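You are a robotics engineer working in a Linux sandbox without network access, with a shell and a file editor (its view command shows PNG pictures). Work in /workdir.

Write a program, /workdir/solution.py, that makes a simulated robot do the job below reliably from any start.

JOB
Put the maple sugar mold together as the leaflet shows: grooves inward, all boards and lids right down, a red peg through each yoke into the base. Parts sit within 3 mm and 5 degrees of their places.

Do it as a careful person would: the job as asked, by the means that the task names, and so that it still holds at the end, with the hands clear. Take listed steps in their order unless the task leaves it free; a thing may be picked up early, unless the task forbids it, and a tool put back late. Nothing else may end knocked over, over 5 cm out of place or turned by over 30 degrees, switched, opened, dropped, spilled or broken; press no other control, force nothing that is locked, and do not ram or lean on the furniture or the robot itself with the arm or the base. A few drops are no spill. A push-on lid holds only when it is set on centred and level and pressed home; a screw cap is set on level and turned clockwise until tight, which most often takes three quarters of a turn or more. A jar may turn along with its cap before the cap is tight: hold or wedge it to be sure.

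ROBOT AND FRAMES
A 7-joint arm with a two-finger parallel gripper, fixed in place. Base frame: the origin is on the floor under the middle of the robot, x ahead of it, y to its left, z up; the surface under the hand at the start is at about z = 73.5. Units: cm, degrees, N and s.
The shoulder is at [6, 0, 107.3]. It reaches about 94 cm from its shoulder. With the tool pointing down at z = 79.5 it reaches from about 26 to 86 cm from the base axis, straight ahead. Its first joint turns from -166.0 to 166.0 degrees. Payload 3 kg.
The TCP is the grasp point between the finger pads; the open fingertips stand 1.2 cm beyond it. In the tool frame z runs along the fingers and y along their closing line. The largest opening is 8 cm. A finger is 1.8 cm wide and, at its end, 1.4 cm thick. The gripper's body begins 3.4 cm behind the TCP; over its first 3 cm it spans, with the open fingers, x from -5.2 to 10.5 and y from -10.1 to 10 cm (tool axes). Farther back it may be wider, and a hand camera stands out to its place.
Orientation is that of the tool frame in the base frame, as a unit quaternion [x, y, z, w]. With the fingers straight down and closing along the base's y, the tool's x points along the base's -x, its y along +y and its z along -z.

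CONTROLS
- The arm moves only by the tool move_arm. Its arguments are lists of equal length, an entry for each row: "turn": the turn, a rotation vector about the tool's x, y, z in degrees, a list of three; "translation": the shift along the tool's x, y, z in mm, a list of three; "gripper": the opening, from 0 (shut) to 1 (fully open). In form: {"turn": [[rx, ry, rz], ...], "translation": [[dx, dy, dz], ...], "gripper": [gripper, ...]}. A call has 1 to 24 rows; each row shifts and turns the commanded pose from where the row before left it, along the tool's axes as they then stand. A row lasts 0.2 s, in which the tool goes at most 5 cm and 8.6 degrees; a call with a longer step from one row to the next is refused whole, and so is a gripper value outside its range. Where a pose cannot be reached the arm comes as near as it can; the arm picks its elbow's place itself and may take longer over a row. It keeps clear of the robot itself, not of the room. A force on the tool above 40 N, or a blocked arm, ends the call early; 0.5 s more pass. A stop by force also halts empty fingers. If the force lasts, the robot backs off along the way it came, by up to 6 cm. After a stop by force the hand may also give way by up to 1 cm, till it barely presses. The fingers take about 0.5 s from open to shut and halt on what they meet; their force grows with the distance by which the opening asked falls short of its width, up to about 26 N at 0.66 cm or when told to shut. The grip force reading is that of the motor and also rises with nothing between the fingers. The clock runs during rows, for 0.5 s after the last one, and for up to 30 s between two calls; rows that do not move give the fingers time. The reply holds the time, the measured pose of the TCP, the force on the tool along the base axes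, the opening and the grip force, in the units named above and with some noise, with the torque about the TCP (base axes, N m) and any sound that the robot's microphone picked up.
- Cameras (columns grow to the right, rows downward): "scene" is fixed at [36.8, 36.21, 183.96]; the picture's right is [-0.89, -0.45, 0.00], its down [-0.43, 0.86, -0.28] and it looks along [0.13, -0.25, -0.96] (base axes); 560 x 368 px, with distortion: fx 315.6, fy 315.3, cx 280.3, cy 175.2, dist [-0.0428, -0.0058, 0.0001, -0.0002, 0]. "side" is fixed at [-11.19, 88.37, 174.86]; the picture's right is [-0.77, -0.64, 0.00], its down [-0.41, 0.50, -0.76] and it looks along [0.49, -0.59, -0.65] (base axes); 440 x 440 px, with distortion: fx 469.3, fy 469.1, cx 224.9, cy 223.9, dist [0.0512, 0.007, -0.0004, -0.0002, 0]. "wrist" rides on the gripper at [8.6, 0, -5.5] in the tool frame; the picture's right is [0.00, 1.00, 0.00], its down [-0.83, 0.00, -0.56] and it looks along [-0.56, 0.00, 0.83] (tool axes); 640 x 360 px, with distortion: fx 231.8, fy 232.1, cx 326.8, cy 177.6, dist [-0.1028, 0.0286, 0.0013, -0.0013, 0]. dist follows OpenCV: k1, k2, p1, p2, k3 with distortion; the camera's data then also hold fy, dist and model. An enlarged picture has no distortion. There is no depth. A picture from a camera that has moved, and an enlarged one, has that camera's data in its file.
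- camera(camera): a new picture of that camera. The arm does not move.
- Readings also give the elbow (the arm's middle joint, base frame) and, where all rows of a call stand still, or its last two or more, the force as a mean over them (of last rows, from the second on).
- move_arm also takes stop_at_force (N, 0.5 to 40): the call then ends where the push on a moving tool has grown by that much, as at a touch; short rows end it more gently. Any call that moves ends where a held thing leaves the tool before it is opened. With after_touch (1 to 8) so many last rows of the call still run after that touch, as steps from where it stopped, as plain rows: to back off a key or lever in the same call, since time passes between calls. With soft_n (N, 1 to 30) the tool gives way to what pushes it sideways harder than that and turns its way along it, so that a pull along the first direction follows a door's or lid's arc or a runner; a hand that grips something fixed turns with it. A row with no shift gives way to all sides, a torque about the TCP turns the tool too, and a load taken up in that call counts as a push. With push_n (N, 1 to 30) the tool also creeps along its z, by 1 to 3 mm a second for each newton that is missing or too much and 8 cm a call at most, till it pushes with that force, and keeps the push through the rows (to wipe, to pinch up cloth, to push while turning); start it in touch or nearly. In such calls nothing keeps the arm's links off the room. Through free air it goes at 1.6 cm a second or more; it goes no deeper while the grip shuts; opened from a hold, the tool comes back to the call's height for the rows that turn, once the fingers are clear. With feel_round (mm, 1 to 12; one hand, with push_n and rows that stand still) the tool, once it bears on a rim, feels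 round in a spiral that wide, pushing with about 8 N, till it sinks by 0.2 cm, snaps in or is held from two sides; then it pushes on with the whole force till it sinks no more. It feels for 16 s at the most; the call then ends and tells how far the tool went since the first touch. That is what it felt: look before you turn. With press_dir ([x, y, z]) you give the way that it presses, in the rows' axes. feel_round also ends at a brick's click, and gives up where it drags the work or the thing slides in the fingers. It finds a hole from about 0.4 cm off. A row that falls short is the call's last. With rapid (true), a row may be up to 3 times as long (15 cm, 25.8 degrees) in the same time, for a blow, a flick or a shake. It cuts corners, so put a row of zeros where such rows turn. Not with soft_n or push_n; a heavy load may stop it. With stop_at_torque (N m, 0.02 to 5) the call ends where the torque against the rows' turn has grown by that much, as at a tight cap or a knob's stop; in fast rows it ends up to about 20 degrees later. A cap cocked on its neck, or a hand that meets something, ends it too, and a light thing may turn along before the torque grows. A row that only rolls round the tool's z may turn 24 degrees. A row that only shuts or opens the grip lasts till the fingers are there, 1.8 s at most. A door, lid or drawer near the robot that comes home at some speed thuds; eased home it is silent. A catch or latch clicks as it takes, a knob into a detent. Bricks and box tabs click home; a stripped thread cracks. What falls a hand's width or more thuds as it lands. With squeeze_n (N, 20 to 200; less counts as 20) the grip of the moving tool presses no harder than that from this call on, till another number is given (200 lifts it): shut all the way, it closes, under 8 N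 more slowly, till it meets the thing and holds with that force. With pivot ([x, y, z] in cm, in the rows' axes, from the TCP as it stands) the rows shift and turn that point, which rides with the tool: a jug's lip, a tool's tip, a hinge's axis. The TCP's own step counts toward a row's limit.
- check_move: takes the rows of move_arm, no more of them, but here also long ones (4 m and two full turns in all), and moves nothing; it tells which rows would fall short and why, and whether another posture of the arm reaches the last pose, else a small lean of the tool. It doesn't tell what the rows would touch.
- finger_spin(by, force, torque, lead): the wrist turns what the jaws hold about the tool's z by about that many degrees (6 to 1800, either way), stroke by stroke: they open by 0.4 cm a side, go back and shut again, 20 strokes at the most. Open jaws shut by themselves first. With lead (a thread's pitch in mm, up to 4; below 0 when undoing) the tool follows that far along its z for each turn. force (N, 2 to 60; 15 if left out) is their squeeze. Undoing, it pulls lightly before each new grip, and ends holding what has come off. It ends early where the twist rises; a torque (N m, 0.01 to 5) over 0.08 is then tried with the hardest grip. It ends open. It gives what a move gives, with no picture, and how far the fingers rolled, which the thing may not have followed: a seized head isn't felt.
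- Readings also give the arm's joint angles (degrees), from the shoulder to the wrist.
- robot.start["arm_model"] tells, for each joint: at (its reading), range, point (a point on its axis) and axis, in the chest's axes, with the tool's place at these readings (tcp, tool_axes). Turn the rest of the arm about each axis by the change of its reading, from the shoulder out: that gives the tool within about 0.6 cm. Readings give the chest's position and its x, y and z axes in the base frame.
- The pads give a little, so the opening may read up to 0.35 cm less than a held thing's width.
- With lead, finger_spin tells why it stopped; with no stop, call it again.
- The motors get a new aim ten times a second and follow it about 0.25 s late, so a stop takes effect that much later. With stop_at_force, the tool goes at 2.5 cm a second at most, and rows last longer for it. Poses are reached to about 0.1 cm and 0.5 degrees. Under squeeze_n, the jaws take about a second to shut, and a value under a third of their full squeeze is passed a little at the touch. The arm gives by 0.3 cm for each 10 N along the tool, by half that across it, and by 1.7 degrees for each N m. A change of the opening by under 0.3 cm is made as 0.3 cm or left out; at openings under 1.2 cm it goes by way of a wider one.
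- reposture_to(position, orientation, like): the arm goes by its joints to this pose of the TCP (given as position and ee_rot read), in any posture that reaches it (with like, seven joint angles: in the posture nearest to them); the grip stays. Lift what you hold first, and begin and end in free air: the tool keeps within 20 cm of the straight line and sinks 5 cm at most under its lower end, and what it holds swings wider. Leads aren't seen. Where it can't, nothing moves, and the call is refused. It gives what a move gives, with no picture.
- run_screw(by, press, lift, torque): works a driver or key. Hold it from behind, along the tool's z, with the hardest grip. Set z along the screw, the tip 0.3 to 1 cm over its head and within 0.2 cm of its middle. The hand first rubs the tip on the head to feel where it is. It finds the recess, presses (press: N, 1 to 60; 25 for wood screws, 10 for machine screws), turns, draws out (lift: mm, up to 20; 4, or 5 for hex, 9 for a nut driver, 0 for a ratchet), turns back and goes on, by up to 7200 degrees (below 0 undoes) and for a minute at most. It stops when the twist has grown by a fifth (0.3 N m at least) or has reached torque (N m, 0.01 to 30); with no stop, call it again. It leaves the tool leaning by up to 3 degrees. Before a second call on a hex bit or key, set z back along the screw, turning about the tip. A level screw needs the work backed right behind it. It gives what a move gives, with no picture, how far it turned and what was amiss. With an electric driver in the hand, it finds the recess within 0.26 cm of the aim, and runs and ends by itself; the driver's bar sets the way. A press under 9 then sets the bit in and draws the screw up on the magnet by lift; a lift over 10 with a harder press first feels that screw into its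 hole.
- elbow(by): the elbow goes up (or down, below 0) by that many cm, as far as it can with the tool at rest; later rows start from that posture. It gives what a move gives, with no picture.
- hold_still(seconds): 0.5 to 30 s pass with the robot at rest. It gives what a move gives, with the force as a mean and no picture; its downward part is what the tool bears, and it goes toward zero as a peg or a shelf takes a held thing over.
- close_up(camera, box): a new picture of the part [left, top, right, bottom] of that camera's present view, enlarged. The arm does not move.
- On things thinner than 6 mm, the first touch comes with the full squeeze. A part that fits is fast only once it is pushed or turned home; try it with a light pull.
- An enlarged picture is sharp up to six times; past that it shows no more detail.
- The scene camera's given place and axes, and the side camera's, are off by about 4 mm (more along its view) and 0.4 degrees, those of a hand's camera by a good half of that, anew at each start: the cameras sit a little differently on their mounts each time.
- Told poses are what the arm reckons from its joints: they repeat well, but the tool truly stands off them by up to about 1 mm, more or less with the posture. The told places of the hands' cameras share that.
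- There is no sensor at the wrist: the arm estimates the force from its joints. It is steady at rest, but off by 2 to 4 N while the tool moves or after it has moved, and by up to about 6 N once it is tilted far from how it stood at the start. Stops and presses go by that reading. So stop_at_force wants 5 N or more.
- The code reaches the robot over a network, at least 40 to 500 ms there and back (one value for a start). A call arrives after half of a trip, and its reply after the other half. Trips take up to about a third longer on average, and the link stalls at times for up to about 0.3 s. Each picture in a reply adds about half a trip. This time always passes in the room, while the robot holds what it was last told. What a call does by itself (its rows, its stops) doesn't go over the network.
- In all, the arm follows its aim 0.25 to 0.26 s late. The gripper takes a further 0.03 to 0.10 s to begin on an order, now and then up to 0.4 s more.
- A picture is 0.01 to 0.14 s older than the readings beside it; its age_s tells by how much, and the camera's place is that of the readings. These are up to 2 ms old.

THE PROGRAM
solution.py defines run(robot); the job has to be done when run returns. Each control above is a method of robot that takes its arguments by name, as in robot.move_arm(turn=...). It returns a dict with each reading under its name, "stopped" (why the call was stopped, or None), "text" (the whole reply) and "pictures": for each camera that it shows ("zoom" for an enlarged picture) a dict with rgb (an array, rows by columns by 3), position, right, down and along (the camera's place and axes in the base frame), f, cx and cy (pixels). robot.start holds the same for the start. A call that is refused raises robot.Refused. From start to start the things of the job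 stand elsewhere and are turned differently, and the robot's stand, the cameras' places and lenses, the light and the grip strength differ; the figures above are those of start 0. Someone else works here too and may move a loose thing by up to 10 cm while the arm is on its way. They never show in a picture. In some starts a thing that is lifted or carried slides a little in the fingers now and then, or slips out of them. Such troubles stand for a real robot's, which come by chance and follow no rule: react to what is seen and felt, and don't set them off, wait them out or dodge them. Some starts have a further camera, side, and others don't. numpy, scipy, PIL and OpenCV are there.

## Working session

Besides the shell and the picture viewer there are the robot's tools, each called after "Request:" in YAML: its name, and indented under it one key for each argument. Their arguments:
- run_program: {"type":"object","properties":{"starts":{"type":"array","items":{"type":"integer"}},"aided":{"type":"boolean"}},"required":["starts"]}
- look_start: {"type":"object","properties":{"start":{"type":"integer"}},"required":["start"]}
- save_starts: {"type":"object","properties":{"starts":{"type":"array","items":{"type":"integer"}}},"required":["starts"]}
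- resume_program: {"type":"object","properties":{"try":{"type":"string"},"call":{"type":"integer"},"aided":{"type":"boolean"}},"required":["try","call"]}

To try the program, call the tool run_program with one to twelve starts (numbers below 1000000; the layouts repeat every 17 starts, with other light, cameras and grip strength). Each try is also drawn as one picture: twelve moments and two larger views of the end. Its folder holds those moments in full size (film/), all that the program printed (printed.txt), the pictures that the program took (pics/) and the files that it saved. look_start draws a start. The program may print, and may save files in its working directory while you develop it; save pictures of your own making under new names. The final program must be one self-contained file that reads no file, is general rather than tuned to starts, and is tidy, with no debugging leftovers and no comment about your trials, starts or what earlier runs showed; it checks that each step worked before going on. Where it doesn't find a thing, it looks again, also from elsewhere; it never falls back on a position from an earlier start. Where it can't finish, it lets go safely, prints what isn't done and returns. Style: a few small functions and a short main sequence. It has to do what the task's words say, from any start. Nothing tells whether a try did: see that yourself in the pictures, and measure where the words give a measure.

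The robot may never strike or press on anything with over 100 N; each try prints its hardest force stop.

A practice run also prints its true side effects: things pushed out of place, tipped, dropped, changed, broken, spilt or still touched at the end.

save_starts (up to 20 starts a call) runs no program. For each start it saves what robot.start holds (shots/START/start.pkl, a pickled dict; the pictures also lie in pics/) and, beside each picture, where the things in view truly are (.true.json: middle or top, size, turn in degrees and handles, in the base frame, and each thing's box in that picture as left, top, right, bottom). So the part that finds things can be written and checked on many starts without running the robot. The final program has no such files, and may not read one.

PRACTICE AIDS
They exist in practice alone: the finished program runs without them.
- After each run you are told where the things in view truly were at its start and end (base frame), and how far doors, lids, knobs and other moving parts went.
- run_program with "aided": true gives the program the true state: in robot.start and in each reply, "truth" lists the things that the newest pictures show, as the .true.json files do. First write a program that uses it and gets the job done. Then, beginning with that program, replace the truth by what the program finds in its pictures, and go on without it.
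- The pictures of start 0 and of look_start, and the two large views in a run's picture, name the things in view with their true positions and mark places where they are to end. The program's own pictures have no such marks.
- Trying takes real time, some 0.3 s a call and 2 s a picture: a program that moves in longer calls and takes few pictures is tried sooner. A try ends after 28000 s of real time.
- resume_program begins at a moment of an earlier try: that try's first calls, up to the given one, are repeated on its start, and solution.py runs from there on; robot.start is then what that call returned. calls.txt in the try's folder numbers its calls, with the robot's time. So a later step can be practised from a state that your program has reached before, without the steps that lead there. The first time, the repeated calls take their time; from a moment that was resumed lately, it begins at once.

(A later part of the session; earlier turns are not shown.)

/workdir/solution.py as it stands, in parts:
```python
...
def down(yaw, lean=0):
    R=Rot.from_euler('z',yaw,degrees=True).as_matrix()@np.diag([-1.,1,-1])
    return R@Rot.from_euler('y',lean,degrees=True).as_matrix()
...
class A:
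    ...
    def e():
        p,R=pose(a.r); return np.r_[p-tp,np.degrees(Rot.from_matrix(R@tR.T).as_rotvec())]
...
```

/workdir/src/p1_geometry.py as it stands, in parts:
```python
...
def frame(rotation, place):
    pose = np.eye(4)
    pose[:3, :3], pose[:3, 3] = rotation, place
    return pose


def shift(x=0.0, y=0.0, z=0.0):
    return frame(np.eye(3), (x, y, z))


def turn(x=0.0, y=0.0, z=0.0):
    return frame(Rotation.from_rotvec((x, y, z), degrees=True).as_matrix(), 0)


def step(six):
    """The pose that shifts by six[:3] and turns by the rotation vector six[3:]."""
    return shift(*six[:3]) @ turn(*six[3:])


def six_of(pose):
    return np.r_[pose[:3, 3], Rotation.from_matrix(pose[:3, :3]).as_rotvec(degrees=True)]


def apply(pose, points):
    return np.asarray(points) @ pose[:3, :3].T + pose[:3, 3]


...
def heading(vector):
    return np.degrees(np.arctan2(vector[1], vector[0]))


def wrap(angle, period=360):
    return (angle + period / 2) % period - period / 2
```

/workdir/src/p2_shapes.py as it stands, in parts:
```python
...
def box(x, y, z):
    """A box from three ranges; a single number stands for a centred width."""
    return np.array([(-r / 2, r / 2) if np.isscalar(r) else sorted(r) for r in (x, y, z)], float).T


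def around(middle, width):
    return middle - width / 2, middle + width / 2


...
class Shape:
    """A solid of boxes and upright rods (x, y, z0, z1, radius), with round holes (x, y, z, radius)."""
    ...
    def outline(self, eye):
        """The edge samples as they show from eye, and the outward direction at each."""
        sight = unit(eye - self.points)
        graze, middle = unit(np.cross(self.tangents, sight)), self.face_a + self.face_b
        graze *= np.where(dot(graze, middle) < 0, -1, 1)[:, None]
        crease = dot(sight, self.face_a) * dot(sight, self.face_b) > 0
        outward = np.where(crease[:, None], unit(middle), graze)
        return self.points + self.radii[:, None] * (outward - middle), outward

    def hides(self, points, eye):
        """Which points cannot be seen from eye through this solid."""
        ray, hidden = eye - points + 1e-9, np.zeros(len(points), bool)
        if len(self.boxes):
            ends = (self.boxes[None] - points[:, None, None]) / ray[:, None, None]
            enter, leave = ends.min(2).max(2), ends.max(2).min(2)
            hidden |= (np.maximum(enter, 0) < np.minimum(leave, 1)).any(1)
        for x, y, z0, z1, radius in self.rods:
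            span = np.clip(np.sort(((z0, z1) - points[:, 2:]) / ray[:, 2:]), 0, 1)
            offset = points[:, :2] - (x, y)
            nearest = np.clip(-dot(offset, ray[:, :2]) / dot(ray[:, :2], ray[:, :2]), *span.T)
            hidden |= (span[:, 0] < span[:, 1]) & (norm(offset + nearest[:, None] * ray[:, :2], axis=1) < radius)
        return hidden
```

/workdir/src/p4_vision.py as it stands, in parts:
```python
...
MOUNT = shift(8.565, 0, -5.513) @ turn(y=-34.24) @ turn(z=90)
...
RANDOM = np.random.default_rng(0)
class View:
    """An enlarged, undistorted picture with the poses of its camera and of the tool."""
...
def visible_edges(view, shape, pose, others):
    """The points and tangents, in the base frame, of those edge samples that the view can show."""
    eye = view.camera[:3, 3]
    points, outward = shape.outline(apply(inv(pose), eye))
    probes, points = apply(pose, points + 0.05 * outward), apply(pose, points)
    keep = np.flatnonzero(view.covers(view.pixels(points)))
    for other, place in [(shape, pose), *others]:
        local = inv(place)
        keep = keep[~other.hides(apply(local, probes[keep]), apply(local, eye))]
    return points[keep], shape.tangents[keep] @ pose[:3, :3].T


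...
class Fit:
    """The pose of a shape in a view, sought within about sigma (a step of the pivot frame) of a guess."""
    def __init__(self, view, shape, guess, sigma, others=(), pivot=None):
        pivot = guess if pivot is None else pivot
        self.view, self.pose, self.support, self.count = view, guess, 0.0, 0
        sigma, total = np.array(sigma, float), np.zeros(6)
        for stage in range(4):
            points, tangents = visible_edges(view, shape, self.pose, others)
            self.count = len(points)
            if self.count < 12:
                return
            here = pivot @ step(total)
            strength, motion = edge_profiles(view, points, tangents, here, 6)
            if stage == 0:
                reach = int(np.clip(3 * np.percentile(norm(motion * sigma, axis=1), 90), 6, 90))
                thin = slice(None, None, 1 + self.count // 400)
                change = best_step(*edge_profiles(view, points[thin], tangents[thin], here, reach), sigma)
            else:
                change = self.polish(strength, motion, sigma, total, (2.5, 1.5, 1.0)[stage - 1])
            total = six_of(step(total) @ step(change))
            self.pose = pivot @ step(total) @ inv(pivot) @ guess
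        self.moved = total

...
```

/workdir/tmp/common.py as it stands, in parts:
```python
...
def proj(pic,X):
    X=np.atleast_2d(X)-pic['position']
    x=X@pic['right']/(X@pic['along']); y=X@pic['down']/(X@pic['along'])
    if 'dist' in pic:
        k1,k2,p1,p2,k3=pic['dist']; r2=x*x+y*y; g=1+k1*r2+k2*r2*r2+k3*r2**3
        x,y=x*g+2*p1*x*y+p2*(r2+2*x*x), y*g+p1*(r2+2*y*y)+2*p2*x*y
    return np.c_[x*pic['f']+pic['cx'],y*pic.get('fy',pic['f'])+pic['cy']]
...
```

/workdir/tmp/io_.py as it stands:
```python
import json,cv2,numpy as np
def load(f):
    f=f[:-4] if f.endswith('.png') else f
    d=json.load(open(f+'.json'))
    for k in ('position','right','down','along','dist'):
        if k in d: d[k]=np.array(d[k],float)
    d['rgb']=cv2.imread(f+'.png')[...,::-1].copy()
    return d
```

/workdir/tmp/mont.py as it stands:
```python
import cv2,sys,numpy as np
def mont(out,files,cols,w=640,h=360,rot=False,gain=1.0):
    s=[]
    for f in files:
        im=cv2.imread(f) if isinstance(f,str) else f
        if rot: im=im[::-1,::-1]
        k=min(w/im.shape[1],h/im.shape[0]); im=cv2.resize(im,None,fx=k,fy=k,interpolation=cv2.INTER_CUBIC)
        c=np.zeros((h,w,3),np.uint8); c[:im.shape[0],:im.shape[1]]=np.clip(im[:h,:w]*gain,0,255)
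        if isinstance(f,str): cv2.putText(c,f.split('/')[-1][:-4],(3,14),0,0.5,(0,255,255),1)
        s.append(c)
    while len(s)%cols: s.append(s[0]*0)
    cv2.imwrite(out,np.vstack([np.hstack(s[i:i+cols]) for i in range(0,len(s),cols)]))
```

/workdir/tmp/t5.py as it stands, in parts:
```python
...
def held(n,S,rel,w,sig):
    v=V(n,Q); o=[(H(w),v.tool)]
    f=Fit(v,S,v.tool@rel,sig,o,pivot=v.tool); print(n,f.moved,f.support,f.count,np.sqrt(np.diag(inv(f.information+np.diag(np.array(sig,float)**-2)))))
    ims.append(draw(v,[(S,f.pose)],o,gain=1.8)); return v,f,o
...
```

View /workdir/tmp/a.png

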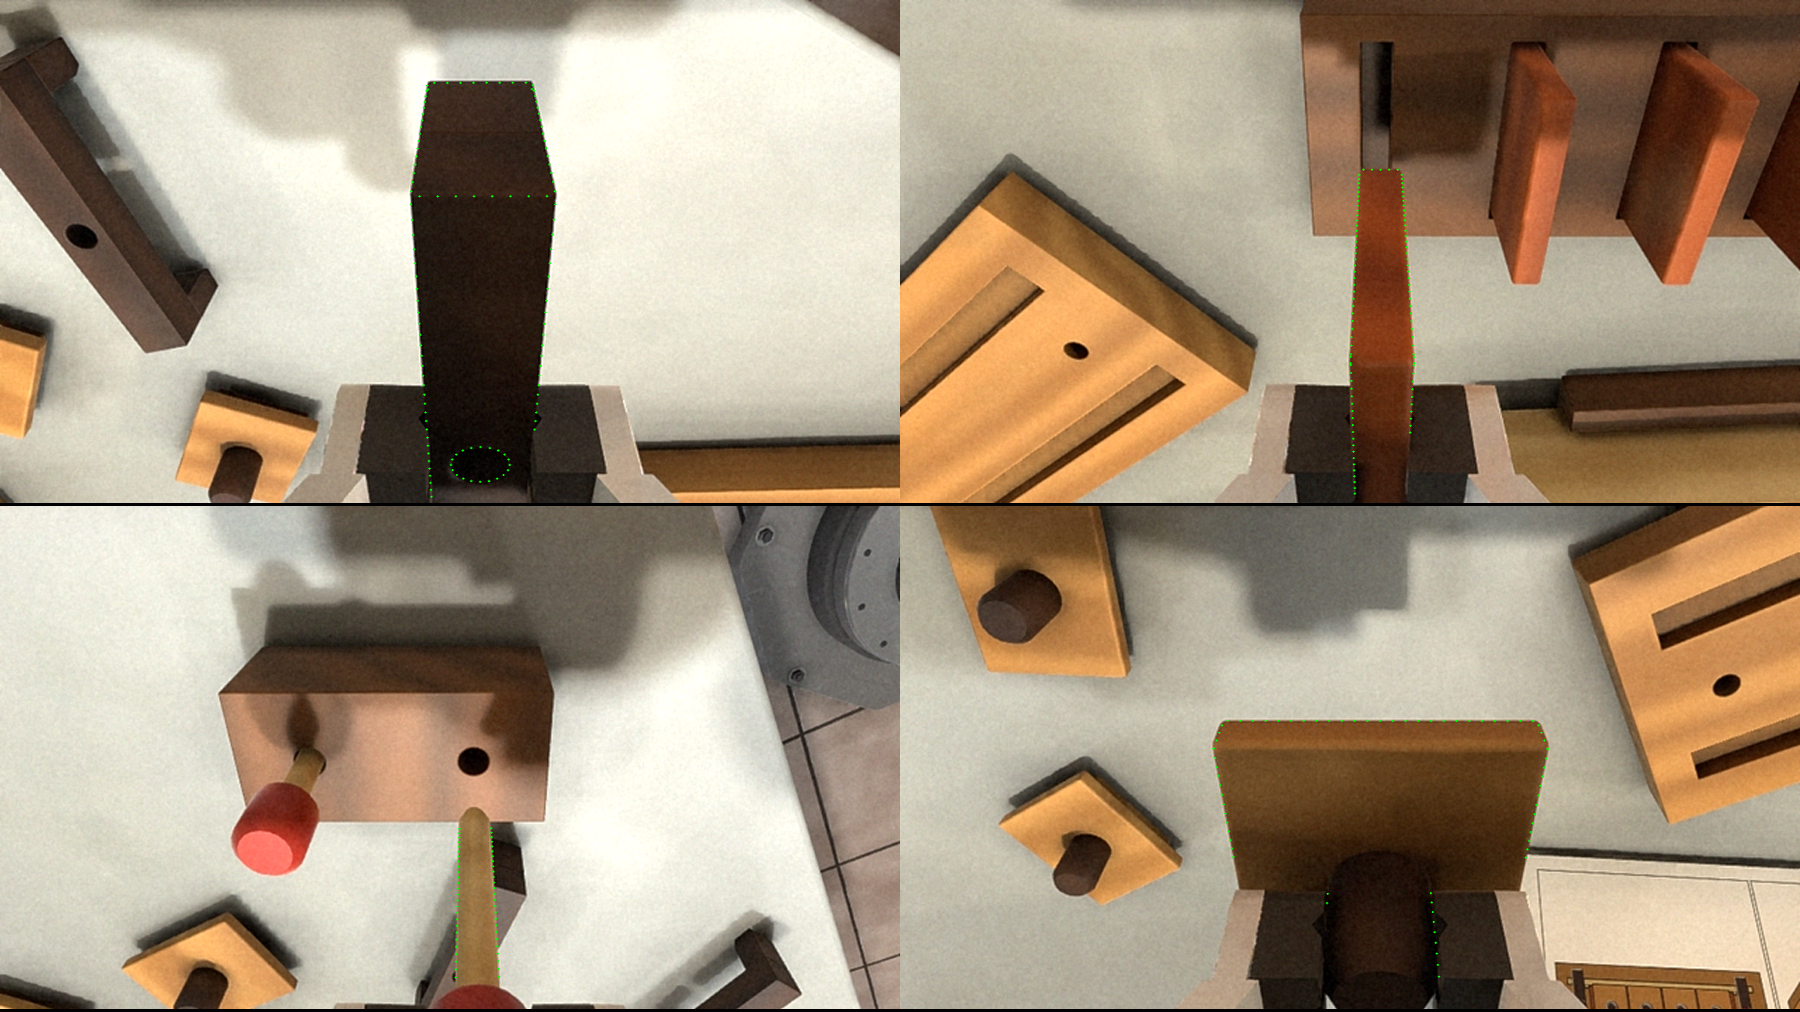

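```bash
cd /workdir/tmp; python3 - <<'EOF'
from io_ import *; from common import proj
from scipy.optimize import least_squares
np.set_printoptions(precision=1,suppress=True)
a=load('../runs/002_start0/pics/002_wrist'); z=load('../runs/002_start0/pics/006_zoom'); sd=load('../runs/002_start0/pics/000_side'); sc=load('../runs/002_start0/pics/000_scene')
def tri(obs):
    r=least_squares(lambda X:np.concatenate([proj(p,X)[0]-u for p,u in obs]),[85,0,75]); return r.x,r.fun
print(tri([(a,(222,152)),(z,(174,1)),(sc,(231,106))]))
print(tri([(a,(469,160)),(z,(553,11)),(sc,(173,197))]))
print(tri([(z,(133,287)),(sc,(164,44))]))
print(tri([(z,(593,295)),(sc,(96,155))]))
cv2.imwrite('a.png',np.hstack([cv2.resize(cv2.imread(f'../shots/{s}/pics/000_side.png'),None,fx=1.2,fy=1.2) for s in (10,12,7)]))
EOF
```

```text
(array([ 82.1, -11. ,  70.8]), array([ 1.2,  0.2, -0.7,  0.1,  0.9,  0.3]))
(array([80.8, 32.1, 75.1]), array([ 0.2,  1.3, -0.6, -0.2,  1.2,  2.4]))
(array([103.7, -13.8,  96. ]), array([ 2.4,  0.2,  5.7, -5.7]))
(array([97.5, 32.9, 99.4]), array([-0.8,  1. ,  1.2,  3.7]))
```

View /workdir/tmp/a.png

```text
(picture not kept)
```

```bash
cd /workdir/src; python3 - <<'EOF'
s=open('p2_shapes.py').read()
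s=s.replace('''"""The edge samples as they show from eye, and the outward direction at each."""''','''"""The edge samples as they show from eye, and beside each a point just outside the solid."""''')
s=s.replace('''        return self.points + self.radii[:, None] * (outward - middle), outward
''','''        points = self.points + self.radii[:, None] * (outward - middle)
        return points, points + (0.05 + 0.3 * self.radii * norm(middle, axis=1))[:, None] * outward
''')
s=s.replace('''    def hides(self''','''    def holds(self, points, margin):
        """Which points lie in one of the boxes or within margin of it."""
        points = points[:, None]
        return ((points > self.boxes[:, 0] - margin) & (points < self.boxes[:, 1] + margin)).all(2).any(1)

    def hides(self''')
open('p2_shapes.py','w').write(s)
s=open('p4_vision.py').read()
s=s.replace('''    points, outward = shape.outline(apply(inv(pose), eye))
    probes, points = apply(pose, points + 0.05 * outward), apply(pose, points)
''','''    points, probes = (apply(pose, p) for p in shape.outline(apply(inv(pose), eye)))
''')
s=s.replace('''        self.view, self.pose, self.support, self.count = view, guess, 0.0, 0
''','''        self.view, self.pose, self.support, self.count = view, guess, 0.0, 0
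        self.guess, self.pivot, self.moved, self.information = guess, pivot, np.zeros(6), np.zeros((6, 6))
''')
s=s.rstrip('\n')+'''

    def steadied(self, sigma):
        """The pose blended with a guess that is good to sigma, unless the picture contradicts it."""
        noise = inv(self.information + 1e-3 * np.eye(6)) + np.diag([0.01, 0.01, 0.01, 0.04, 0.04, 0.04]) ** 2
        prior = np.diag(np.square(sigma))
        weighted = np.linalg.solve(noise + prior, self.moved)
        if self.moved @ weighted > 20:
            return self.pose
        return self.pivot @ step(prior @ weighted) @ inv(self.pivot) @ self.guess


def calibrated_mount(fits):
    """The camera's seat on the hand that makes all these fits of one flat-lying thing agree."""
    arm_noise = 0.03 ** 2 * np.eye(6)
    weights = [np.linalg.cholesky(inv(inv(f.information) / 4 + arm_noise)).T for f in fits]
    seen = [inv(f.view.camera) @ f.pose for f in fits]
    lying = shift(*fits[0].pose[:2, 3], TABLE) @ turn(z=heading(fits[0].pose[:, 0]))

    def misfit(x):
        errors = [w @ six_of(inv(lying @ step(x[6:])) @ f.view.tool @ MOUNT @ step(x[:6]) @ s)
                  for w, f, s in zip(weights, fits, seen)]
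        return np.concatenate([*errors, x / ([0.25] * 6 + [5, 5, 0.07, 0.06, 0.06, 5])])

    return MOUNT @ step(least_squares(misfit, np.zeros(12)).x[:6])


'''
open('p4_vision.py','w').write(s)
EOF
cp p3_parts.py ../tmp/parts_param.py
cat > p3_parts.py <<'EOF'
# ---------------------------------------------------------------- the parts

TABLE = 73.5
GROOVES = (-10.4, -5.2, 0.0, 5.2, 10.4)
HALF_TURN = [np.eye(4), turn(z=180)]
DOWN = turn(y=180)


def gaps(middles, width, length):
    """The ranges that are left of a centred length when slots of this width are cut at the middles."""
    ends = [-length / 2, *[e for m in middles for e in around(m, width)], length / 2]
    return list(zip(ends[::2], ends[1::2]))


class Kind:
    """A sort of thing: its shape, where it is gripped and how it goes into its seat."""

    def __init__(self, name, shape, width=0.0, grip_z=0.0, entry=0.0, foot=(0, 0), same=HALF_TURN):
        self.name, self.shape, self.same = name, shape, same
        self.width, self.grip_z, self.entry, self.foot = width, grip_z, entry, foot


BASE = Kind("base", Shape(
    [box(31.2, 11.6, (0, 1.6))] + [box(31.2, y, (0, 2.4)) for y in gaps((-3.15, 3.15), 1.45, 11.6)]
    + [box(x, 11.6, (0, 2.4)) for x in gaps((0,), 28.17, 31.2)],
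    holes=[(x, 0, 2.4, 0.46) for x in (-12.4, 12.4)], spacing=0.5))
SIDE = Kind("side board", Shape(
    [box(28, (-0.65, 0.25), (0, 4.8)), box(23, (-0.65, 0.25), (0, 5.6))]
    + [box(x, (-0.65, 0.25), (0, 5.6)) for x in gaps((0,), 26.62, 28)]
    + [box(x, 1.3, (0, 5.6)) for x in gaps(GROOVES, 0.94, 23)]),
    width=1.3, grip_z=4.7, entry=0.8, foot=(14, 0), same=[np.eye(4)])
CROSS = Kind("cross board", Shape([box(5.6, 0.8, (0, 4.8))], bevel=0.14, spacing=0.15),
             width=0.8, grip_z=5.0 - 0.7, entry=4.8, foot=(2.8, 0))
YOKE = Kind("yoke", Shape(
    [box(10, 1.6, (1.8, 3.2))] + [box(x, 1.6, (0, 3.2)) for x in gaps((0,), 7.9, 10)],
    holes=[(0, 0, 3.2, 0.47)], spacing=0.2), width=1.6, grip_z=3.4, entry=2.6, foot=(3.9, 0))
PEG = Kind("peg", Shape(rods=[(0, 0, 0.5, 6.4, 0.4), (0, 0, 6.4, 8.3, 0.9)], holes=[(0, 0, 8.6, 0.7)]),
           width=1.8, grip_z=7.9, entry=6.4, same=[turn(z=a) for a in range(0, 360, 30)])
LID = Kind("lid", Shape([box(6.2, 5, (0.6, 1.4)), box(4.8, 4.2, (0, 0.6))], rods=[(0, 0, 1.4, 3.3, 0.9)],
                        holes=[(0, 0, 3.6, 0.7)], bevel=0.14, spacing=0.2),
           width=1.8, grip_z=3.0, entry=0.6, foot=(2.4, 2.1))
SIDE_RACK = Kind("side board rack", Shape(
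    [box(13, 9.6, (0, 0.6))] + [box(13, y, (0, 1.95)) for y in gaps((-2.7, 2.7), 1.45, 9.6)]))
CROSS_RACK = Kind("cross board rack", Shape(
    [box(7.4, 21, (0, 0.6))] + [box(7.4, y, (0, 1.8)) for y in gaps((-8.4, -4.2, 0, 4.2, 8.4), 0.96, 21)]
    + [box(x, 21, (0, 1.8)) for x in gaps((0,), 5.8, 7.4)]))
PEG_BLOCK = Kind("peg block", Shape([box(9.4, 4.3, (0, 4.7))], spacing=0.25))

BODY = Shape([box(6.4, 20.2, (-12, -3.5)), box((-5.2, 0), 5, (-12, -4)), box((6, 10.5), 5, (-12, -3.8))], spacing=1)
FINGER = Shape([box(1.9, (0.06, 1.5), (-1.0, 1.1)), box(2.2, (0.6, 2.2), (-2.2, -0.7)), box(2.4, (1, 2.9), (-3.6, -2))])


def hand_at(tool, opening):
    return [(BODY, tool)] + [(FINGER, tool @ side @ shift(y=opening / 2)) for side in HALF_TURN]


class Thing:
    def __init__(self, kind, pose):
        self.kind, self.pose = kind, pose


EOF
cat > p5_arm.py <<'EOF'
# ---------------------------------------------------------------- the arm

SHOULDER = np.array([6.0, 0.0, 107.3])


class Trouble(Exception):
    """A step did not work; what follows has to look afresh."""


def azimuth(place):
    return heading(place[:3] - SHOULDER)


def spin_and_lean(tool):
    """The hand's turn about the vertical, counted from the arm's direction, and its lean as a rotation vector."""
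    lean = Rotation.align_vectors(tool[None, :3, 2], -UP[None])[0].as_rotvec(degrees=True)
    spin = heading(-(turn(*-lean) @ tool)[:, 0]) - azimuth(tool[:, 3])
    return wrap(spin - 45) + 45, lean


def spare_reach(tool):
    """How much farther the wrist could go from the shoulder."""
    wrist = apply(tool, (0, 0, -20.7)) - SHOULDER
    return 71.9 - np.hypot(wrist @ tool[:3, 2], norm(np.cross(wrist, tool[:3, 2])) - 8.8)


def reachable(tool):
    return spare_reach(tool) > 0.8 and abs(spin_and_lean(tool)[0] - 45) < 147


def raised(pose, height):
    return shift(z=height) @ pose


class Arm:
    def __init__(self, robot):
        self.robot, self.mount, self.skew, self.gripper = robot, MOUNT, np.eye(4), 1.0
        self.read(robot.start)

    def read(self, reply):
        self.reply, self.opening = reply, reply["grip_width"]
        self.told = frame(Rotation.from_quat(reply["ee_rot"]).as_matrix(), reply["position"])

    @property
    def pose(self):
        return self.told @ self.skew

    def follow(self, poses, rest=0, **options):
        """Go through these poses, a row each. True if nothing stopped the arm."""
        rows = [six_of(inv(a) @ b) for a, b in zip([self.pose, *poses], poses)] + [np.zeros(6)] * rest
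        for first in range(0, len(rows), 24):
            part = np.array(rows[first:first + 24])
            self.read(self.robot.move_arm(turn=part[:, 3:].tolist(), translation=(10 * part[:, :3]).tolist(),
                                          gripper=[self.gripper] * len(part), **options))
            if self.reply["stopped"]:
                LOG('STOP', self.reply["stopped"][:90], self.reply["wrist_force"])
                return False
        return True

    def move(self, goal, stride=2.0, rest=0, **options):
        """A straight move with rows of at most stride."""
        way = six_of(inv(self.pose) @ goal)
        count = int(max(norm(way[:3]) / stride, norm(way[3:]) / min(7, 4 * stride))) + 1
        return self.follow([self.pose @ step(way * (i + 1) / count) for i in range(count)], rest, **options)

    def route(self, goal, level):
        """Poses that rise to level, cross over without winding the wrist past its stop, and sink to goal."""
        ends = [np.r_[p[:3, 3], spin_and_lean(p)[0], spin_and_lean(p)[1]] for p in (self.pose, goal)]
        corners = [ends[0], *[np.r_[e[:2], max(e[2], level), e[3:]] for e in ends], ends[1]]
        poses = []
        for a, b in zip(corners, corners[1:]):
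            swing = abs(b[3] - a[3] + azimuth(b) - azimuth(a)) + norm(b[4:] - a[4:])
            for share in np.linspace(0, 1, int(np.ceil(max(norm(b[:3] - a[:3]) / 3, swing / 6.5) * 1.2)) + 1)[1:]:
                at = a + (b - a) * (share + np.sin(np.pi * share / 2) ** 2) / 2
                poses.append(shift(*at[:3]) @ turn(*at[4:]) @ turn(z=at[3] + azimuth(at)) @ DOWN)
        return poses

    def travel(self, poses):
        if not self.follow(poses, rest=1):
            raise Trouble("the arm was stopped on its way")
        if poses and norm(self.pose[:3, 3] - poses[-1][:3, 3]) > 1:
            raise Trouble("the arm fell short")

    def settle(self, goal, marks, tolerance):
        """Nudge the sticking joints until the marks (points in the tool frame) lie under or over their goals."""
        for _ in range(9):
            errors = apply(goal, marks) - apply(self.pose, marks)
            if norm(errors[:, :2], axis=1).max() < tolerance and abs(errors[:, 2].mean()) < 0.1:
                break
            twist = six_of(goal @ inv(self.pose))[3:]
            twist = np.where(abs(twist) > 0.17, twist, 0)
            middle = apply(self.pose, marks.mean(0))
            gain = 1.0 if norm(errors.mean(0)) > 0.15 else 0.6
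            self.move(shift(*middle + gain * errors.mean(0)) @ turn(*gain * twist) @ shift(*-middle) @ self.pose)
        LOG('settle', _, (errors[:, :2] * 10).round(1).tolist())

    def set_opening(self, opening):
        self.gripper = float(np.clip(opening / 8, 0, 1))
        self.follow([], rest=3)

    def look(self, points=None):
        """A picture from the wrist, enlarged around these points."""
        self.read(self.robot.hold_still(seconds=0.5))
        low, high = np.array([0, 0]), np.array([640, 360])
        if points is not None:
            seen = apply(inv(self.pose @ self.mount), points)
            pixels = np.clip((327, 178) + 232 * seen[:, :2] / np.maximum(seen[:, 2:], 0.1), low, high)
            half = np.array([16, 9]) * np.clip(max((np.ptp(pixels, axis=0) / 2 + 10) / (16, 9)), 5, 20)
            middle = np.clip((pixels.min(0) + pixels.max(0)) / 2, low + half, high - half)
            low, high = middle - half, middle + half
        reply = self.robot.close_up(camera="wrist", box=[int(v) for v in (*low, *high)])
        view = View(reply["pictures"]["zoom"], self.mount)
        self.skew = frame((inv(self.told) @ view.tool)[:3, :3], 0)
        return view


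EOF
cat > p7_job.py <<'EOF'
# ---------------------------------------------------------------- the job

CLEAR = TABLE + 11.5
ON_TABLE = np.array([0.4, 0.4, 0.05, 0.15, 0.15, 2.0])
ACROSS = turn(z=90)
SEATS = ([(SIDE, side @ shift(0, -3.15, 1.6)) for side in HALF_TURN]
         + [(CROSS, shift(x, 0, 2.4) @ ACROSS) for x in (0, -10.4, 10.4, -5.2, 5.2)]
         + [(YOKE, shift(x, 0, 4.6) @ ACROSS) for x in (-12.4, 12.4)]
         + [(PEG, shift(x, 0, 1.4)) for x in (-12.4, 12.4)]
         + [(LID, shift(x, 0, 6.6) @ ACROSS) for x in (-7.8, -2.6, 2.6, 7.8)])


def collides(solids, others, margin):
    """Whether any of the solids comes within margin of the table or of one of the others."""
    for shape, pose in solids:
        if apply(pose, shape.points)[:, 2].min() < TABLE + margin:
            return True
        for other, place in others:
            if other.holds(apply(inv(place) @ pose, shape.points), margin).any() \
                    or shape.holds(apply(inv(pose) @ place, other.points), margin).any():
                return True
    return False


def grips(kind):
    """Ways to hold a part, as (cost, pose of the tool in the part's frame, the part's lean at the pick)."""
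    offsets, rolls = ((0, 2.6, -2.6, 5.2, -5.2, 7.8, -7.8), (0, 5, -5, 10, -10, 15, -15)) if kind is SIDE else ((0,), (0,))
    spins = range(0, 360, 30) if kind in (LID, PEG) else (0, 180)
    for x, roll, spin, lean in itertools.product(offsets, rolls, spins, (0, 10, -10, 20, -20, 28, -28)):
        cost = abs(x) / 6 + (roll / 6) ** 2 + (lean / 14) ** 2 + (0.3 if spin % 90 else 0)
        yield cost, shift(x, 0, kind.grip_z) @ turn(z=spin) @ DOWN @ turn(y=lean), turn(x=roll)


class Job:
    def __init__(self, robot):
        self.arm = Arm(robot)
        self.base, self.loose, self.seated = None, [], {}
        self.held, self.in_hand = None, None

    def solids(self, but=None):
        """Everything known to stand on the table, as (shape, pose)."""
        found = [(t.kind.shape, t.pose) for t in (self.base, *self.loose) if t is not but]
        return found + [(t.kind.shape, self.base.pose @ t.pose) for t in self.seated.values() if t is not but]

    def carried(self, tool):
        return [(self.held.shape, tool @ self.in_hand)] if self.held else []

    def in_the_way(self, but=None):
        return self.solids(but) + hand_at(self.arm.pose, self.arm.opening) + self.carried(self.arm.pose)

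    def go(self, goal):
        """Travel to goal, high enough for the hand and its load to clear everything."""
        lowest = min(apply(pose, shape.points)[:, 2].min() - tool[2, 3] for tool in (self.arm.pose, goal)
                     for shape, pose in hand_at(tool, 2) + self.carried(tool))
        self.arm.travel(self.arm.route(goal, CLEAR - lowest))

    def view_pose(self, place, spin, distance, lean=0):
        tool = turn(z=azimuth(place) + spin) @ DOWN @ turn(y=lean)
        return shift(*place[:3]) @ tool @ shift(*distance * np.array([0.3, 0, -0.95]) - MOUNT[:3, 3])

    def calibrate(self):
        """Find how the wrist camera sits, from several views of the base."""
        broadside = wrap(heading(self.base.pose[:, 1]) - azimuth(self.base.pose[:, 3]) + 10, 180) - 10
        broadside = min(broadside, 15)
        fits = []
        for spin, lean in ((0, 0), (0, -18), (90, 0), (180, 0), (180, 15)):
            self.go(self.view_pose(apply(self.base.pose, 2.4 * UP), broadside + spin, 23, lean))
            view = self.arm.look(apply(self.base.pose, BASE.shape.points))
            fits.append(Fit(view, BASE.shape, self.base.pose, [0.4, 0.4, 0.3, 0.4, 0.4, 1], self.in_the_way(self.base)))
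            LOG('calib', fits[-1].support, fits[-1].moved)
        self.arm.mount = calibrated_mount(fits)
        self.base.pose = view.tool @ self.arm.mount @ inv(view.camera) @ fits[-1].pose
        LOG('mount', six_of(inv(MOUNT) @ self.arm.mount), 'base', six_of(self.base.pose))

    def plan(self, thing, seats):
        """The cheapest grip that works at the pick and at one of the seats."""
        kind, options = thing.kind, []
        others = self.solids(thing)
        for cost, grip, roll in sorted(grips(kind), key=lambda g: g[0]):
            pick = thing.pose @ roll @ grip
            if options and cost > options[0][0] + 1:
                break
            if not reachable(pick) or collides(hand_at(pick, kind.width + 1.4), others, 0.3) \
                    or collides([(BODY, grip)], [(kind.shape, np.eye(4))], 0.1):
                continue
            for seat, same in itertools.product(seats, kind.same):
                put = self.base.pose @ SEATS[seat][1] @ same @ grip
                if reachable(put) and not collides([(BODY, put)], others, 0.3):
                    wound = sum(((spin_and_lean(p)[0] - 45) / 150) ** 2 for p in (pick, put))
                    options.append((cost + 0.4 * wound, len(options), grip, roll, seat, same))
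        if not options:
            raise Trouble(f"no grip reaches the {kind.name}")
        return min(options)[2:]

    def refit(self, thing, sigma):
        view = self.arm.look(apply(thing.pose, thing.kind.shape.points))
        fit = Fit(view, thing.kind.shape, thing.pose, sigma, self.in_the_way(thing))
        LOG('refit', thing.kind.name, fit.support, fit.count, fit.moved); DRAW(view, thing.kind.shape, fit.pose, self.in_the_way(thing))
        if fit.support < 0.55:
            raise Trouble(f"the {thing.kind.name} is not where it was")
        thing.pose = fit.pose

    def pick(self, thing, grip, roll):
        arm, kind = self.arm, thing.kind
        arm.gripper = (kind.width + 1.4) / 8
        self.go(raised(thing.pose @ roll @ grip, 7))
        self.refit(thing, ON_TABLE * (1, 1, 1, 1, 1, kind is not PEG) + 1e-3)
        level = shift(*thing.pose[:3, 3]) @ turn(z=heading(thing.pose[:, 0]))
        goal = level @ roll @ grip
        arm.move(raised(goal, 3))
        if not arm.move(goal, 0.5, stop_at_force=8):
            raise Trouble(f"the hand met something on the way to the {kind.name}")
        arm.settle(goal, np.zeros((1, 3)), 0.06)
        arm.set_opening(0)
        LOG('grip', arm.opening, arm.reply['finger_force'], arm.reply['wrist_force'])
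        if abs(arm.opening - kind.width + 0.05) > 0.25:
            raise Trouble(f"the grip on the {kind.name} failed")
        slip = six_of(inv(arm.pose) @ level @ roll @ grip) * (1, 0, 1, 0, 1, kind is LID)
        self.held, self.in_hand = kind, step(slip) @ inv(grip)
        self.loose.remove(thing)
        arm.move(shift(*(4.5 if kind is PEG else 2) * (level @ roll)[:3, 2]) @ arm.pose, 0.5)

    def measure_hold(self):
        """Where the part sits in the fingers."""
        arm, kind = self.arm, self.held
        if abs(arm.opening - kind.width + 0.05) > 0.25:
            raise Trouble(f"the {kind.name} is lost")
        guess = arm.pose @ self.in_hand
        view = arm.look(apply(guess, kind.shape.points))
        guess, hand = view.tool @ self.in_hand, hand_at(view.tool, arm.opening)
        fit = Fit(view, kind.shape, guess, [0.25, 0.03, 0.25, 0.4, 3, 3 if kind is LID else 0.3], hand, view.tool)
        pose = fit.steadied([0.05, 0.03, 0.04, 0.3, 0.3, 0.7 if kind is LID else 0.2])
        LOG('hold', fit.support, fit.count, fit.moved, six_of(inv(view.tool) @ pose @ inv(guess) @ view.tool)); DRAW(view, kind.shape, pose, hand)
        if fit.support < 0.5:
            raise Trouble(f"the {kind.name} has shifted in the fingers")
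        self.in_hand = inv(view.tool) @ pose

    def measure_mold(self, seat):
        """Where the base is, and where the parts that form this seat stand on it."""
        kind, nominal = SEATS[seat]
        near = norm(BASE.shape.points[:, 0:1] - nominal[0, 3], axis=1) < (99 if kind is SIDE else 8)
        region = np.r_[BASE.shape.points[near], BASE.shape.points[near] * (1, 0.6, 3)]
        view = self.arm.look(apply(self.base.pose, region))
        fit = Fit(view, BASE.shape, self.base.pose, [0.25, 0.25, 0.06, 0.15, 0.15, 0.8], self.in_the_way(self.base))
        LOG('base', fit.support, fit.count, fit.moved); DRAW(view, BASE.shape, fit.pose, self.in_the_way(self.base))
        if fit.support < 0.55:
            raise Trouble("the base is not where it was")
        self.base.pose = fit.pose
        for index, part in self.seated.items():
            if part.kind in {SIDE: (), CROSS: (SIDE,), YOKE: (SIDE,), PEG: (YOKE,), LID: (SIDE, CROSS)}[kind]:
                sigma = {SIDE: [0.07, 0.06, 0.02, 0.7, 0.05, 0.15], CROSS: [0.06, 0.06, 0.02, 0.5, 0.2, 0.8],
                         YOKE: [0.1, 0.1, 0.03, 0.3, 0.3, 1]}[part.kind]
                fit = Fit(view, part.kind.shape, self.base.pose @ SEATS[index][1], sigma, self.in_the_way(part))
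                if fit.support > 0.5:
                    part.pose = inv(self.base.pose) @ fit.pose
                    LOG('  part', index, fit.support, fit.count, fit.moved); DRAW(view, part.kind.shape, fit.pose, self.in_the_way(part))

    def seat_pose(self, seat):
        """The seat in the base's frame, following the parts that form it."""
        kind, nominal = SEATS[seat]
        x = nominal[0, 3]
        if kind is SIDE:
            return nominal

        def follow(index, point):
            return apply(self.seated[index].pose @ inv(SEATS[index][1]), point)

        if kind is PEG:
            return shift(*(follow(7 + (x > 0), (x, 0, 7.8)) - (x, 0, 7.8)) * (1, 1, 0)) @ nominal
        right, left = follow(0, (x, -2.9, 7.2)), follow(1, (x, 2.9, 7.2))
        middle, angle = (right + left) / 2, heading(left - right) - 90
        if kind is LID:
            walls = [i for i in self.seated if SEATS[i][0] is CROSS and abs(SEATS[i][1][0, 3] - x) < 3]
            middle[0], angle = np.mean([follow(i, (x, 0, 7.2))[0] for i in walls]), angle / 2
        return shift(middle[0], middle[1], 0) @ turn(z=angle) @ shift(-x) @ nominal

    def insert(self, seat, same):
        arm, kind = self.arm, self.held
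        nominal = self.base.pose @ SEATS[seat][1] @ same @ inv(self.in_hand)
        lookout = raised(nominal, kind.entry + (11 if kind is SIDE else 2.5))
        self.go(lookout @ shift(4 * (kind is SIDE)))
        for attempt in range(4):
            self.measure_hold()
            self.measure_mold(seat)
            target = self.base.pose @ self.seat_pose(seat) @ same
            for hop in range(3):
                offset = shift(*RANDOM.normal(size=2) * 0.03 * (hop > 0) * (1 + attempt))
                if self.lower_into(target @ offset):
                    return target
            arm.move(lookout @ shift(4 * (kind is SIDE)))
        raise Trouble(f"the {kind.name} does not go in")

    def lower_into(self, target):
        """Lower the held part into its seat. True if it went right down."""
        arm, kind = self.arm, self.held
        marks = apply(self.in_hand, np.array([(1, 1, 0), (-1, -1, 0)]) * (*kind.foot, 0))
        above = raised(target, kind.entry + 0.15) @ inv(self.in_hand)
        if arm.pose[2, 3] > above[2, 3] + 1:
            arm.move(raised(above, 0.6))
        arm.settle(above, marks, 0.035)
        depth = kind.entry + 0.15
        if kind is YOKE:
            depth -= 0.45
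        arm.move(raised(arm.pose, -0.5), 0.1, stop_at_force=6)
        LOG('enter', (apply(inv(target) @ arm.pose, marks) * 10).round(1).tolist(), arm.reply['wrist_force'])
        if not arm.reply['stopped']:
            arm.move(raised(arm.pose, -(arm.pose @ self.in_hand - target)[2, 3] - (0.3 if kind is not YOKE else -0.3)), 0.2, stop_at_force=7)
        gap = (arm.pose @ self.in_hand - target)[2, 3]
        LOG('down', (apply(inv(target) @ arm.pose, marks) * 10).round(1).tolist(), arm.reply['wrist_force'], arm.reply['wrist_torque'])
        if gap < (0.45 if kind is YOKE else 0.15):
            return True
        arm.move(raised(arm.pose, above[2, 3] - arm.pose[2, 3]), 0.5)
        return False

    def release(self, seat, target):
        arm, kind = self.arm, self.held
        arm.set_opening(kind.width + 1.0)
        self.held, self.seated[seat] = None, Thing(kind, inv(self.base.pose) @ target)
        arm.move(raised(arm.pose, 6), 1)
        view = arm.look(apply(target, kind.shape.points))
        fit = Fit(view, kind.shape, target, [0.15, 0.15, 0.15, 1, 1, 1], self.in_the_way(self.seated[seat]))
        LOG('check', fit.support, fit.count, fit.moved); DRAW(view, kind.shape, fit.pose, self.in_the_way(self.seated[seat]))

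    def add(self, seat):
        kind = SEATS[seat][0]
        thing = min((t for t in self.loose if t.kind is kind), key=lambda t: norm(t.pose[:3, 3] - SHOULDER))
        seats = [s for s in (0, 1) if s not in self.seated] if kind is SIDE else [seat]
        grip, roll, seat, same = self.plan(thing, seats)
        LOG('=== add', seat, kind.name, six_of(thing.pose), 'grip', six_of(grip @ DOWN), six_of(roll)[3], 'reach', spare_reach(thing.pose @ roll @ grip), self.arm.reply['clock'])
        self.pick(thing, grip, roll)
        self.release(seat, self.insert(seat, same))


EOF
cat > p9_main.py <<'EOF'
def from_truth(job):
    names = {'sugar mold base': (BASE, 0), 'grooved side board': (SIDE, 0), 'cross board': (CROSS, 90), 'dark yoke': (YOKE, 90), 'red peg': (PEG, 0), 'press lid': (LID, 90)}
    job.loose = []
    for t in job.arm.robot.start['truth']:
        k, a = names[t['name']]
        th = Thing(k, shift(*t['centre'][:2], t['foot_top_z'][0]) @ turn(z=t['yaw'] + a))
        if k is BASE: job.base = th
        else: job.loose.append(th)
    a, b = [t for t in job.loose if t.kind is SIDE]
    for u, v in ((a, b), (b, a)):
        if apply(inv(u.pose), v.pose[:3, 3])[1] < 0: u.pose = u.pose @ turn(z=180); LOG('flipped')
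    for k, r, z in ((SIDE, SIDE_RACK, 0), (CROSS, CROSS_RACK, 0), (PEG, PEG_BLOCK, 90)):
        L = [t for t in job.loose if t.kind is k]
        job.loose.append(Thing(r, shift(*np.mean([t.pose[:2, 3] for t in L], 0), TABLE) @ turn(z=heading(L[0].pose[:, 0]) + z)))


def run(robot):
    job = Job(robot)
    from_truth(job)
    try:
        for az in (-35, 0, 35):
            job.go(shift(*SHOULDER[:2], 112) @ turn(z=az) @ shift(52) @ DOWN @ turn(y=12))
            job.arm.look()
        job.calibrate()
        for seat in range(len(SEATS)):
            job.add(seat)
    except Trouble as e:
        LOG('TROUBLE', e); print('TROUBLE', e)
        robot.camera(camera='scene'); job.arm.look()
    finally:
        FLUSH()
EOF
cat > ../tmp/debug_head.py <<'EOF'

_LOG, _PICS = [], []
np.set_printoptions(precision=2, suppress=True, linewidth=200)
def LOG(*a):
    _LOG.append(' '.join('%.2f' % x if isinstance(x, float) else ' '.join(str(x).split()) for x in a))
def DRAW(view, shape, pose, others):
    if not _PICS or _PICS[-1][0] is not view:
        _PICS.append((view, np.clip(view.rgb[..., ::-1] * 1.4, 0, 255).astype(np.uint8)))
    _LOG[-1] += ' #%d' % (len(_PICS) - 1)
    for u in view.pixels(visible_edges(view, shape, pose, others)[0]):
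        cv2.circle(_PICS[-1][1], tuple(int(x) for x in u * 16), 9, (0, 255, 0), -1, cv2.LINE_AA, 4)
def FLUSH():
    open('log.txt', 'w').write('\n'.join(_LOG) + '\n')
    import pickle
    pickle.dump([cv2.imencode('.jpg', im)[1] for _, im in _PICS], open('overlays.pkl', 'wb'))

EOF
cat > ../tmp/build.sh <<'EOF'
cd /workdir; cat src/p[1-8]*.py tmp/debug_head.py src/p9*.py > solution.py; python3 -c "import solution"
EOF
cat > ../tmp/ov.py <<'EOF'
import sys,pickle,cv2,glob
from mont import mont
d=sorted(glob.glob('/workdir/runs/*'+sys.argv[1]))[-1]
L=pickle.load(open(d+'/overlays.pkl','rb')); ims=[]
for a in sys.argv[2:]:
    if a.lstrip('-').isdigit():
        im=cv2.imdecode(L[int(a)],1); cv2.putText(im,a,(3,14),0,0.5,(0,255,255),1); ims.append(im)
    else: ims.append(sorted(glob.glob(d+'/pics/*'+a.split(':')[0]+'*.png'))[int(a.split(':')[1]) if ':' in a else -1])
mont('/workdir/tmp/a.png',ims,2 if len(ims)>1 else 1)
EOF
bash ../tmp/build.sh
```

```text
(no output)
```

Request:
run_program:
  starts: [0]
  aided: true

```text
start 0: the program crashed; ended at 35 s after 24 calls; force stops 0; side effects: none; picture: runs/007_start0/film.png
truly, at the start (base frame, cm): sugar mold base middle [63.4, 6.3, 74.7], turned 119.0 degrees; grooved side board middle [73.2, 41.0, 76.9], turned -97.0 degrees; grooved side board middle [67.9, 41.7, 76.9], turned 83.0 degrees; cross board middle [54.4, 46.2, 76.5], turned -101.0 degrees; cross board middle [53.5, 42.1, 76.5], turned -101.0 degrees; cross board middle [52.7, 38.0, 76.5], turned -101.0 degrees; cross board middle [51.9, 33.9, 76.5], turned -101.0 degrees; cross board middle [51.1, 29.7, 76.5], turned -101.0 degrees; dark yoke middle [48.7, -14.7, 75.1], turned -63.0 degrees; red peg middle [50.5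, -33.3, 78.4], turned -119.0 degrees; dark yoke middle [56.1, -24.2, 75.1], turned -49.0 degrees; red peg middle [54.9, -35.7, 78.4], turned -119.0 degrees; press lid middle [67.5, -16.7, 75.3], turned -88.0 degrees; press lid middle [67.4, -28.1, 75.3], turned -91.0 degrees; press lid middle [81.8, -16.8, 75.3], turned -75.0 degrees; press lid middle [79.4, -28.9, 75.3], turned -57.0 degrees
truly, at the end (base frame, cm): sugar mold base middle [63.4, 6.3, 74.7], turned 119.0 degrees; grooved side board middle [73.2, 41.0, 76.9], turned -97.0 degrees; grooved side board middle [67.9, 41.7, 76.9], turned 83.0 degrees; cross board middle [54.4, 46.2, 76.5], turned -101.0 degrees; cross board middle [53.5, 42.1, 76.5], turned -101.0 degrees; cross board middle [52.7, 38.0, 76.5], turned -101.0 degrees; cross board middle [51.9, 33.9, 76.5], turned -101.0 degrees; cross board middle [51.1, 29.7, 76.5], turned -101.0 degrees; dark yoke middle [48.7, -14.7, 75.1], turned -63.0 degrees; red peg middle [50.5, -33.3, 78.4], turned -119.0 degrees; dark yoke middle [56.1, -24.2, 75.1], turned -49.0 degrees; red peg middle [54.9, -35.7, 78.4], turned -119.0 degrees; press lid middle [67.5, -16.7, 75.3], turned -88.0 degrees; press lid middle [67.4, -28.1, 75.3], turned -91.0 degrees; press lid middle [81.8, -16.8, 75.3], turned -75.0 degrees; press lid middle [79.4, -28.9, 75.3], turned -57.0 degrees
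Traceback (most recent call last):
  File "solution.py", line 733, in run
    job.calibrate()
    ~~~~~~~~~~~~~^^
  File "solution.py", line 531, in calibrate
    self.arm.mount = calibrated_mount(fits)
                     ~~~~~~~~~~~~~~~~^^^^^^
  File "solution.py", line 333, in calibrated_mount
    weights = [np.linalg.cholesky(inv(inv(f.information) / 4 + arm_noise)).T for f in fits]
                                      ~~~^^^^^^^^^^^^^^^
numpy.linalg.LinAlgError: Singular matrix
```

```bash
cd /workdir; d=$(ls -d runs/* | tail -1); echo $d; cut -c1-150 $d/log.txt | head -90
```

```text
runs/007_start0
flipped
flipped
calib 0.00 [0. 0. 0. 0. 0. 0.]
calib 0.00 [0. 0. 0. 0. 0. 0.]
calib 0.00 [0. 0. 0. 0. 0. 0.]
calib 0.00 [0. 0. 0. 0. 0. 0.]
calib 0.00 [0. 0. 0. 0. 0. 0.]
```

```bash
cd /workdir/src; python3 - <<'EOF'
s=open('p2_shapes.py').read()
s=s.replace('(np.maximum(enter, 0) < np.minimum(leave, 1)).any(1)','((np.maximum(enter, 0) < leave) & (leave < 1)).any(1)')
open('p2_shapes.py','w').write(s)
EOF
bash ../tmp/build.sh
```

```text
(no output)
```

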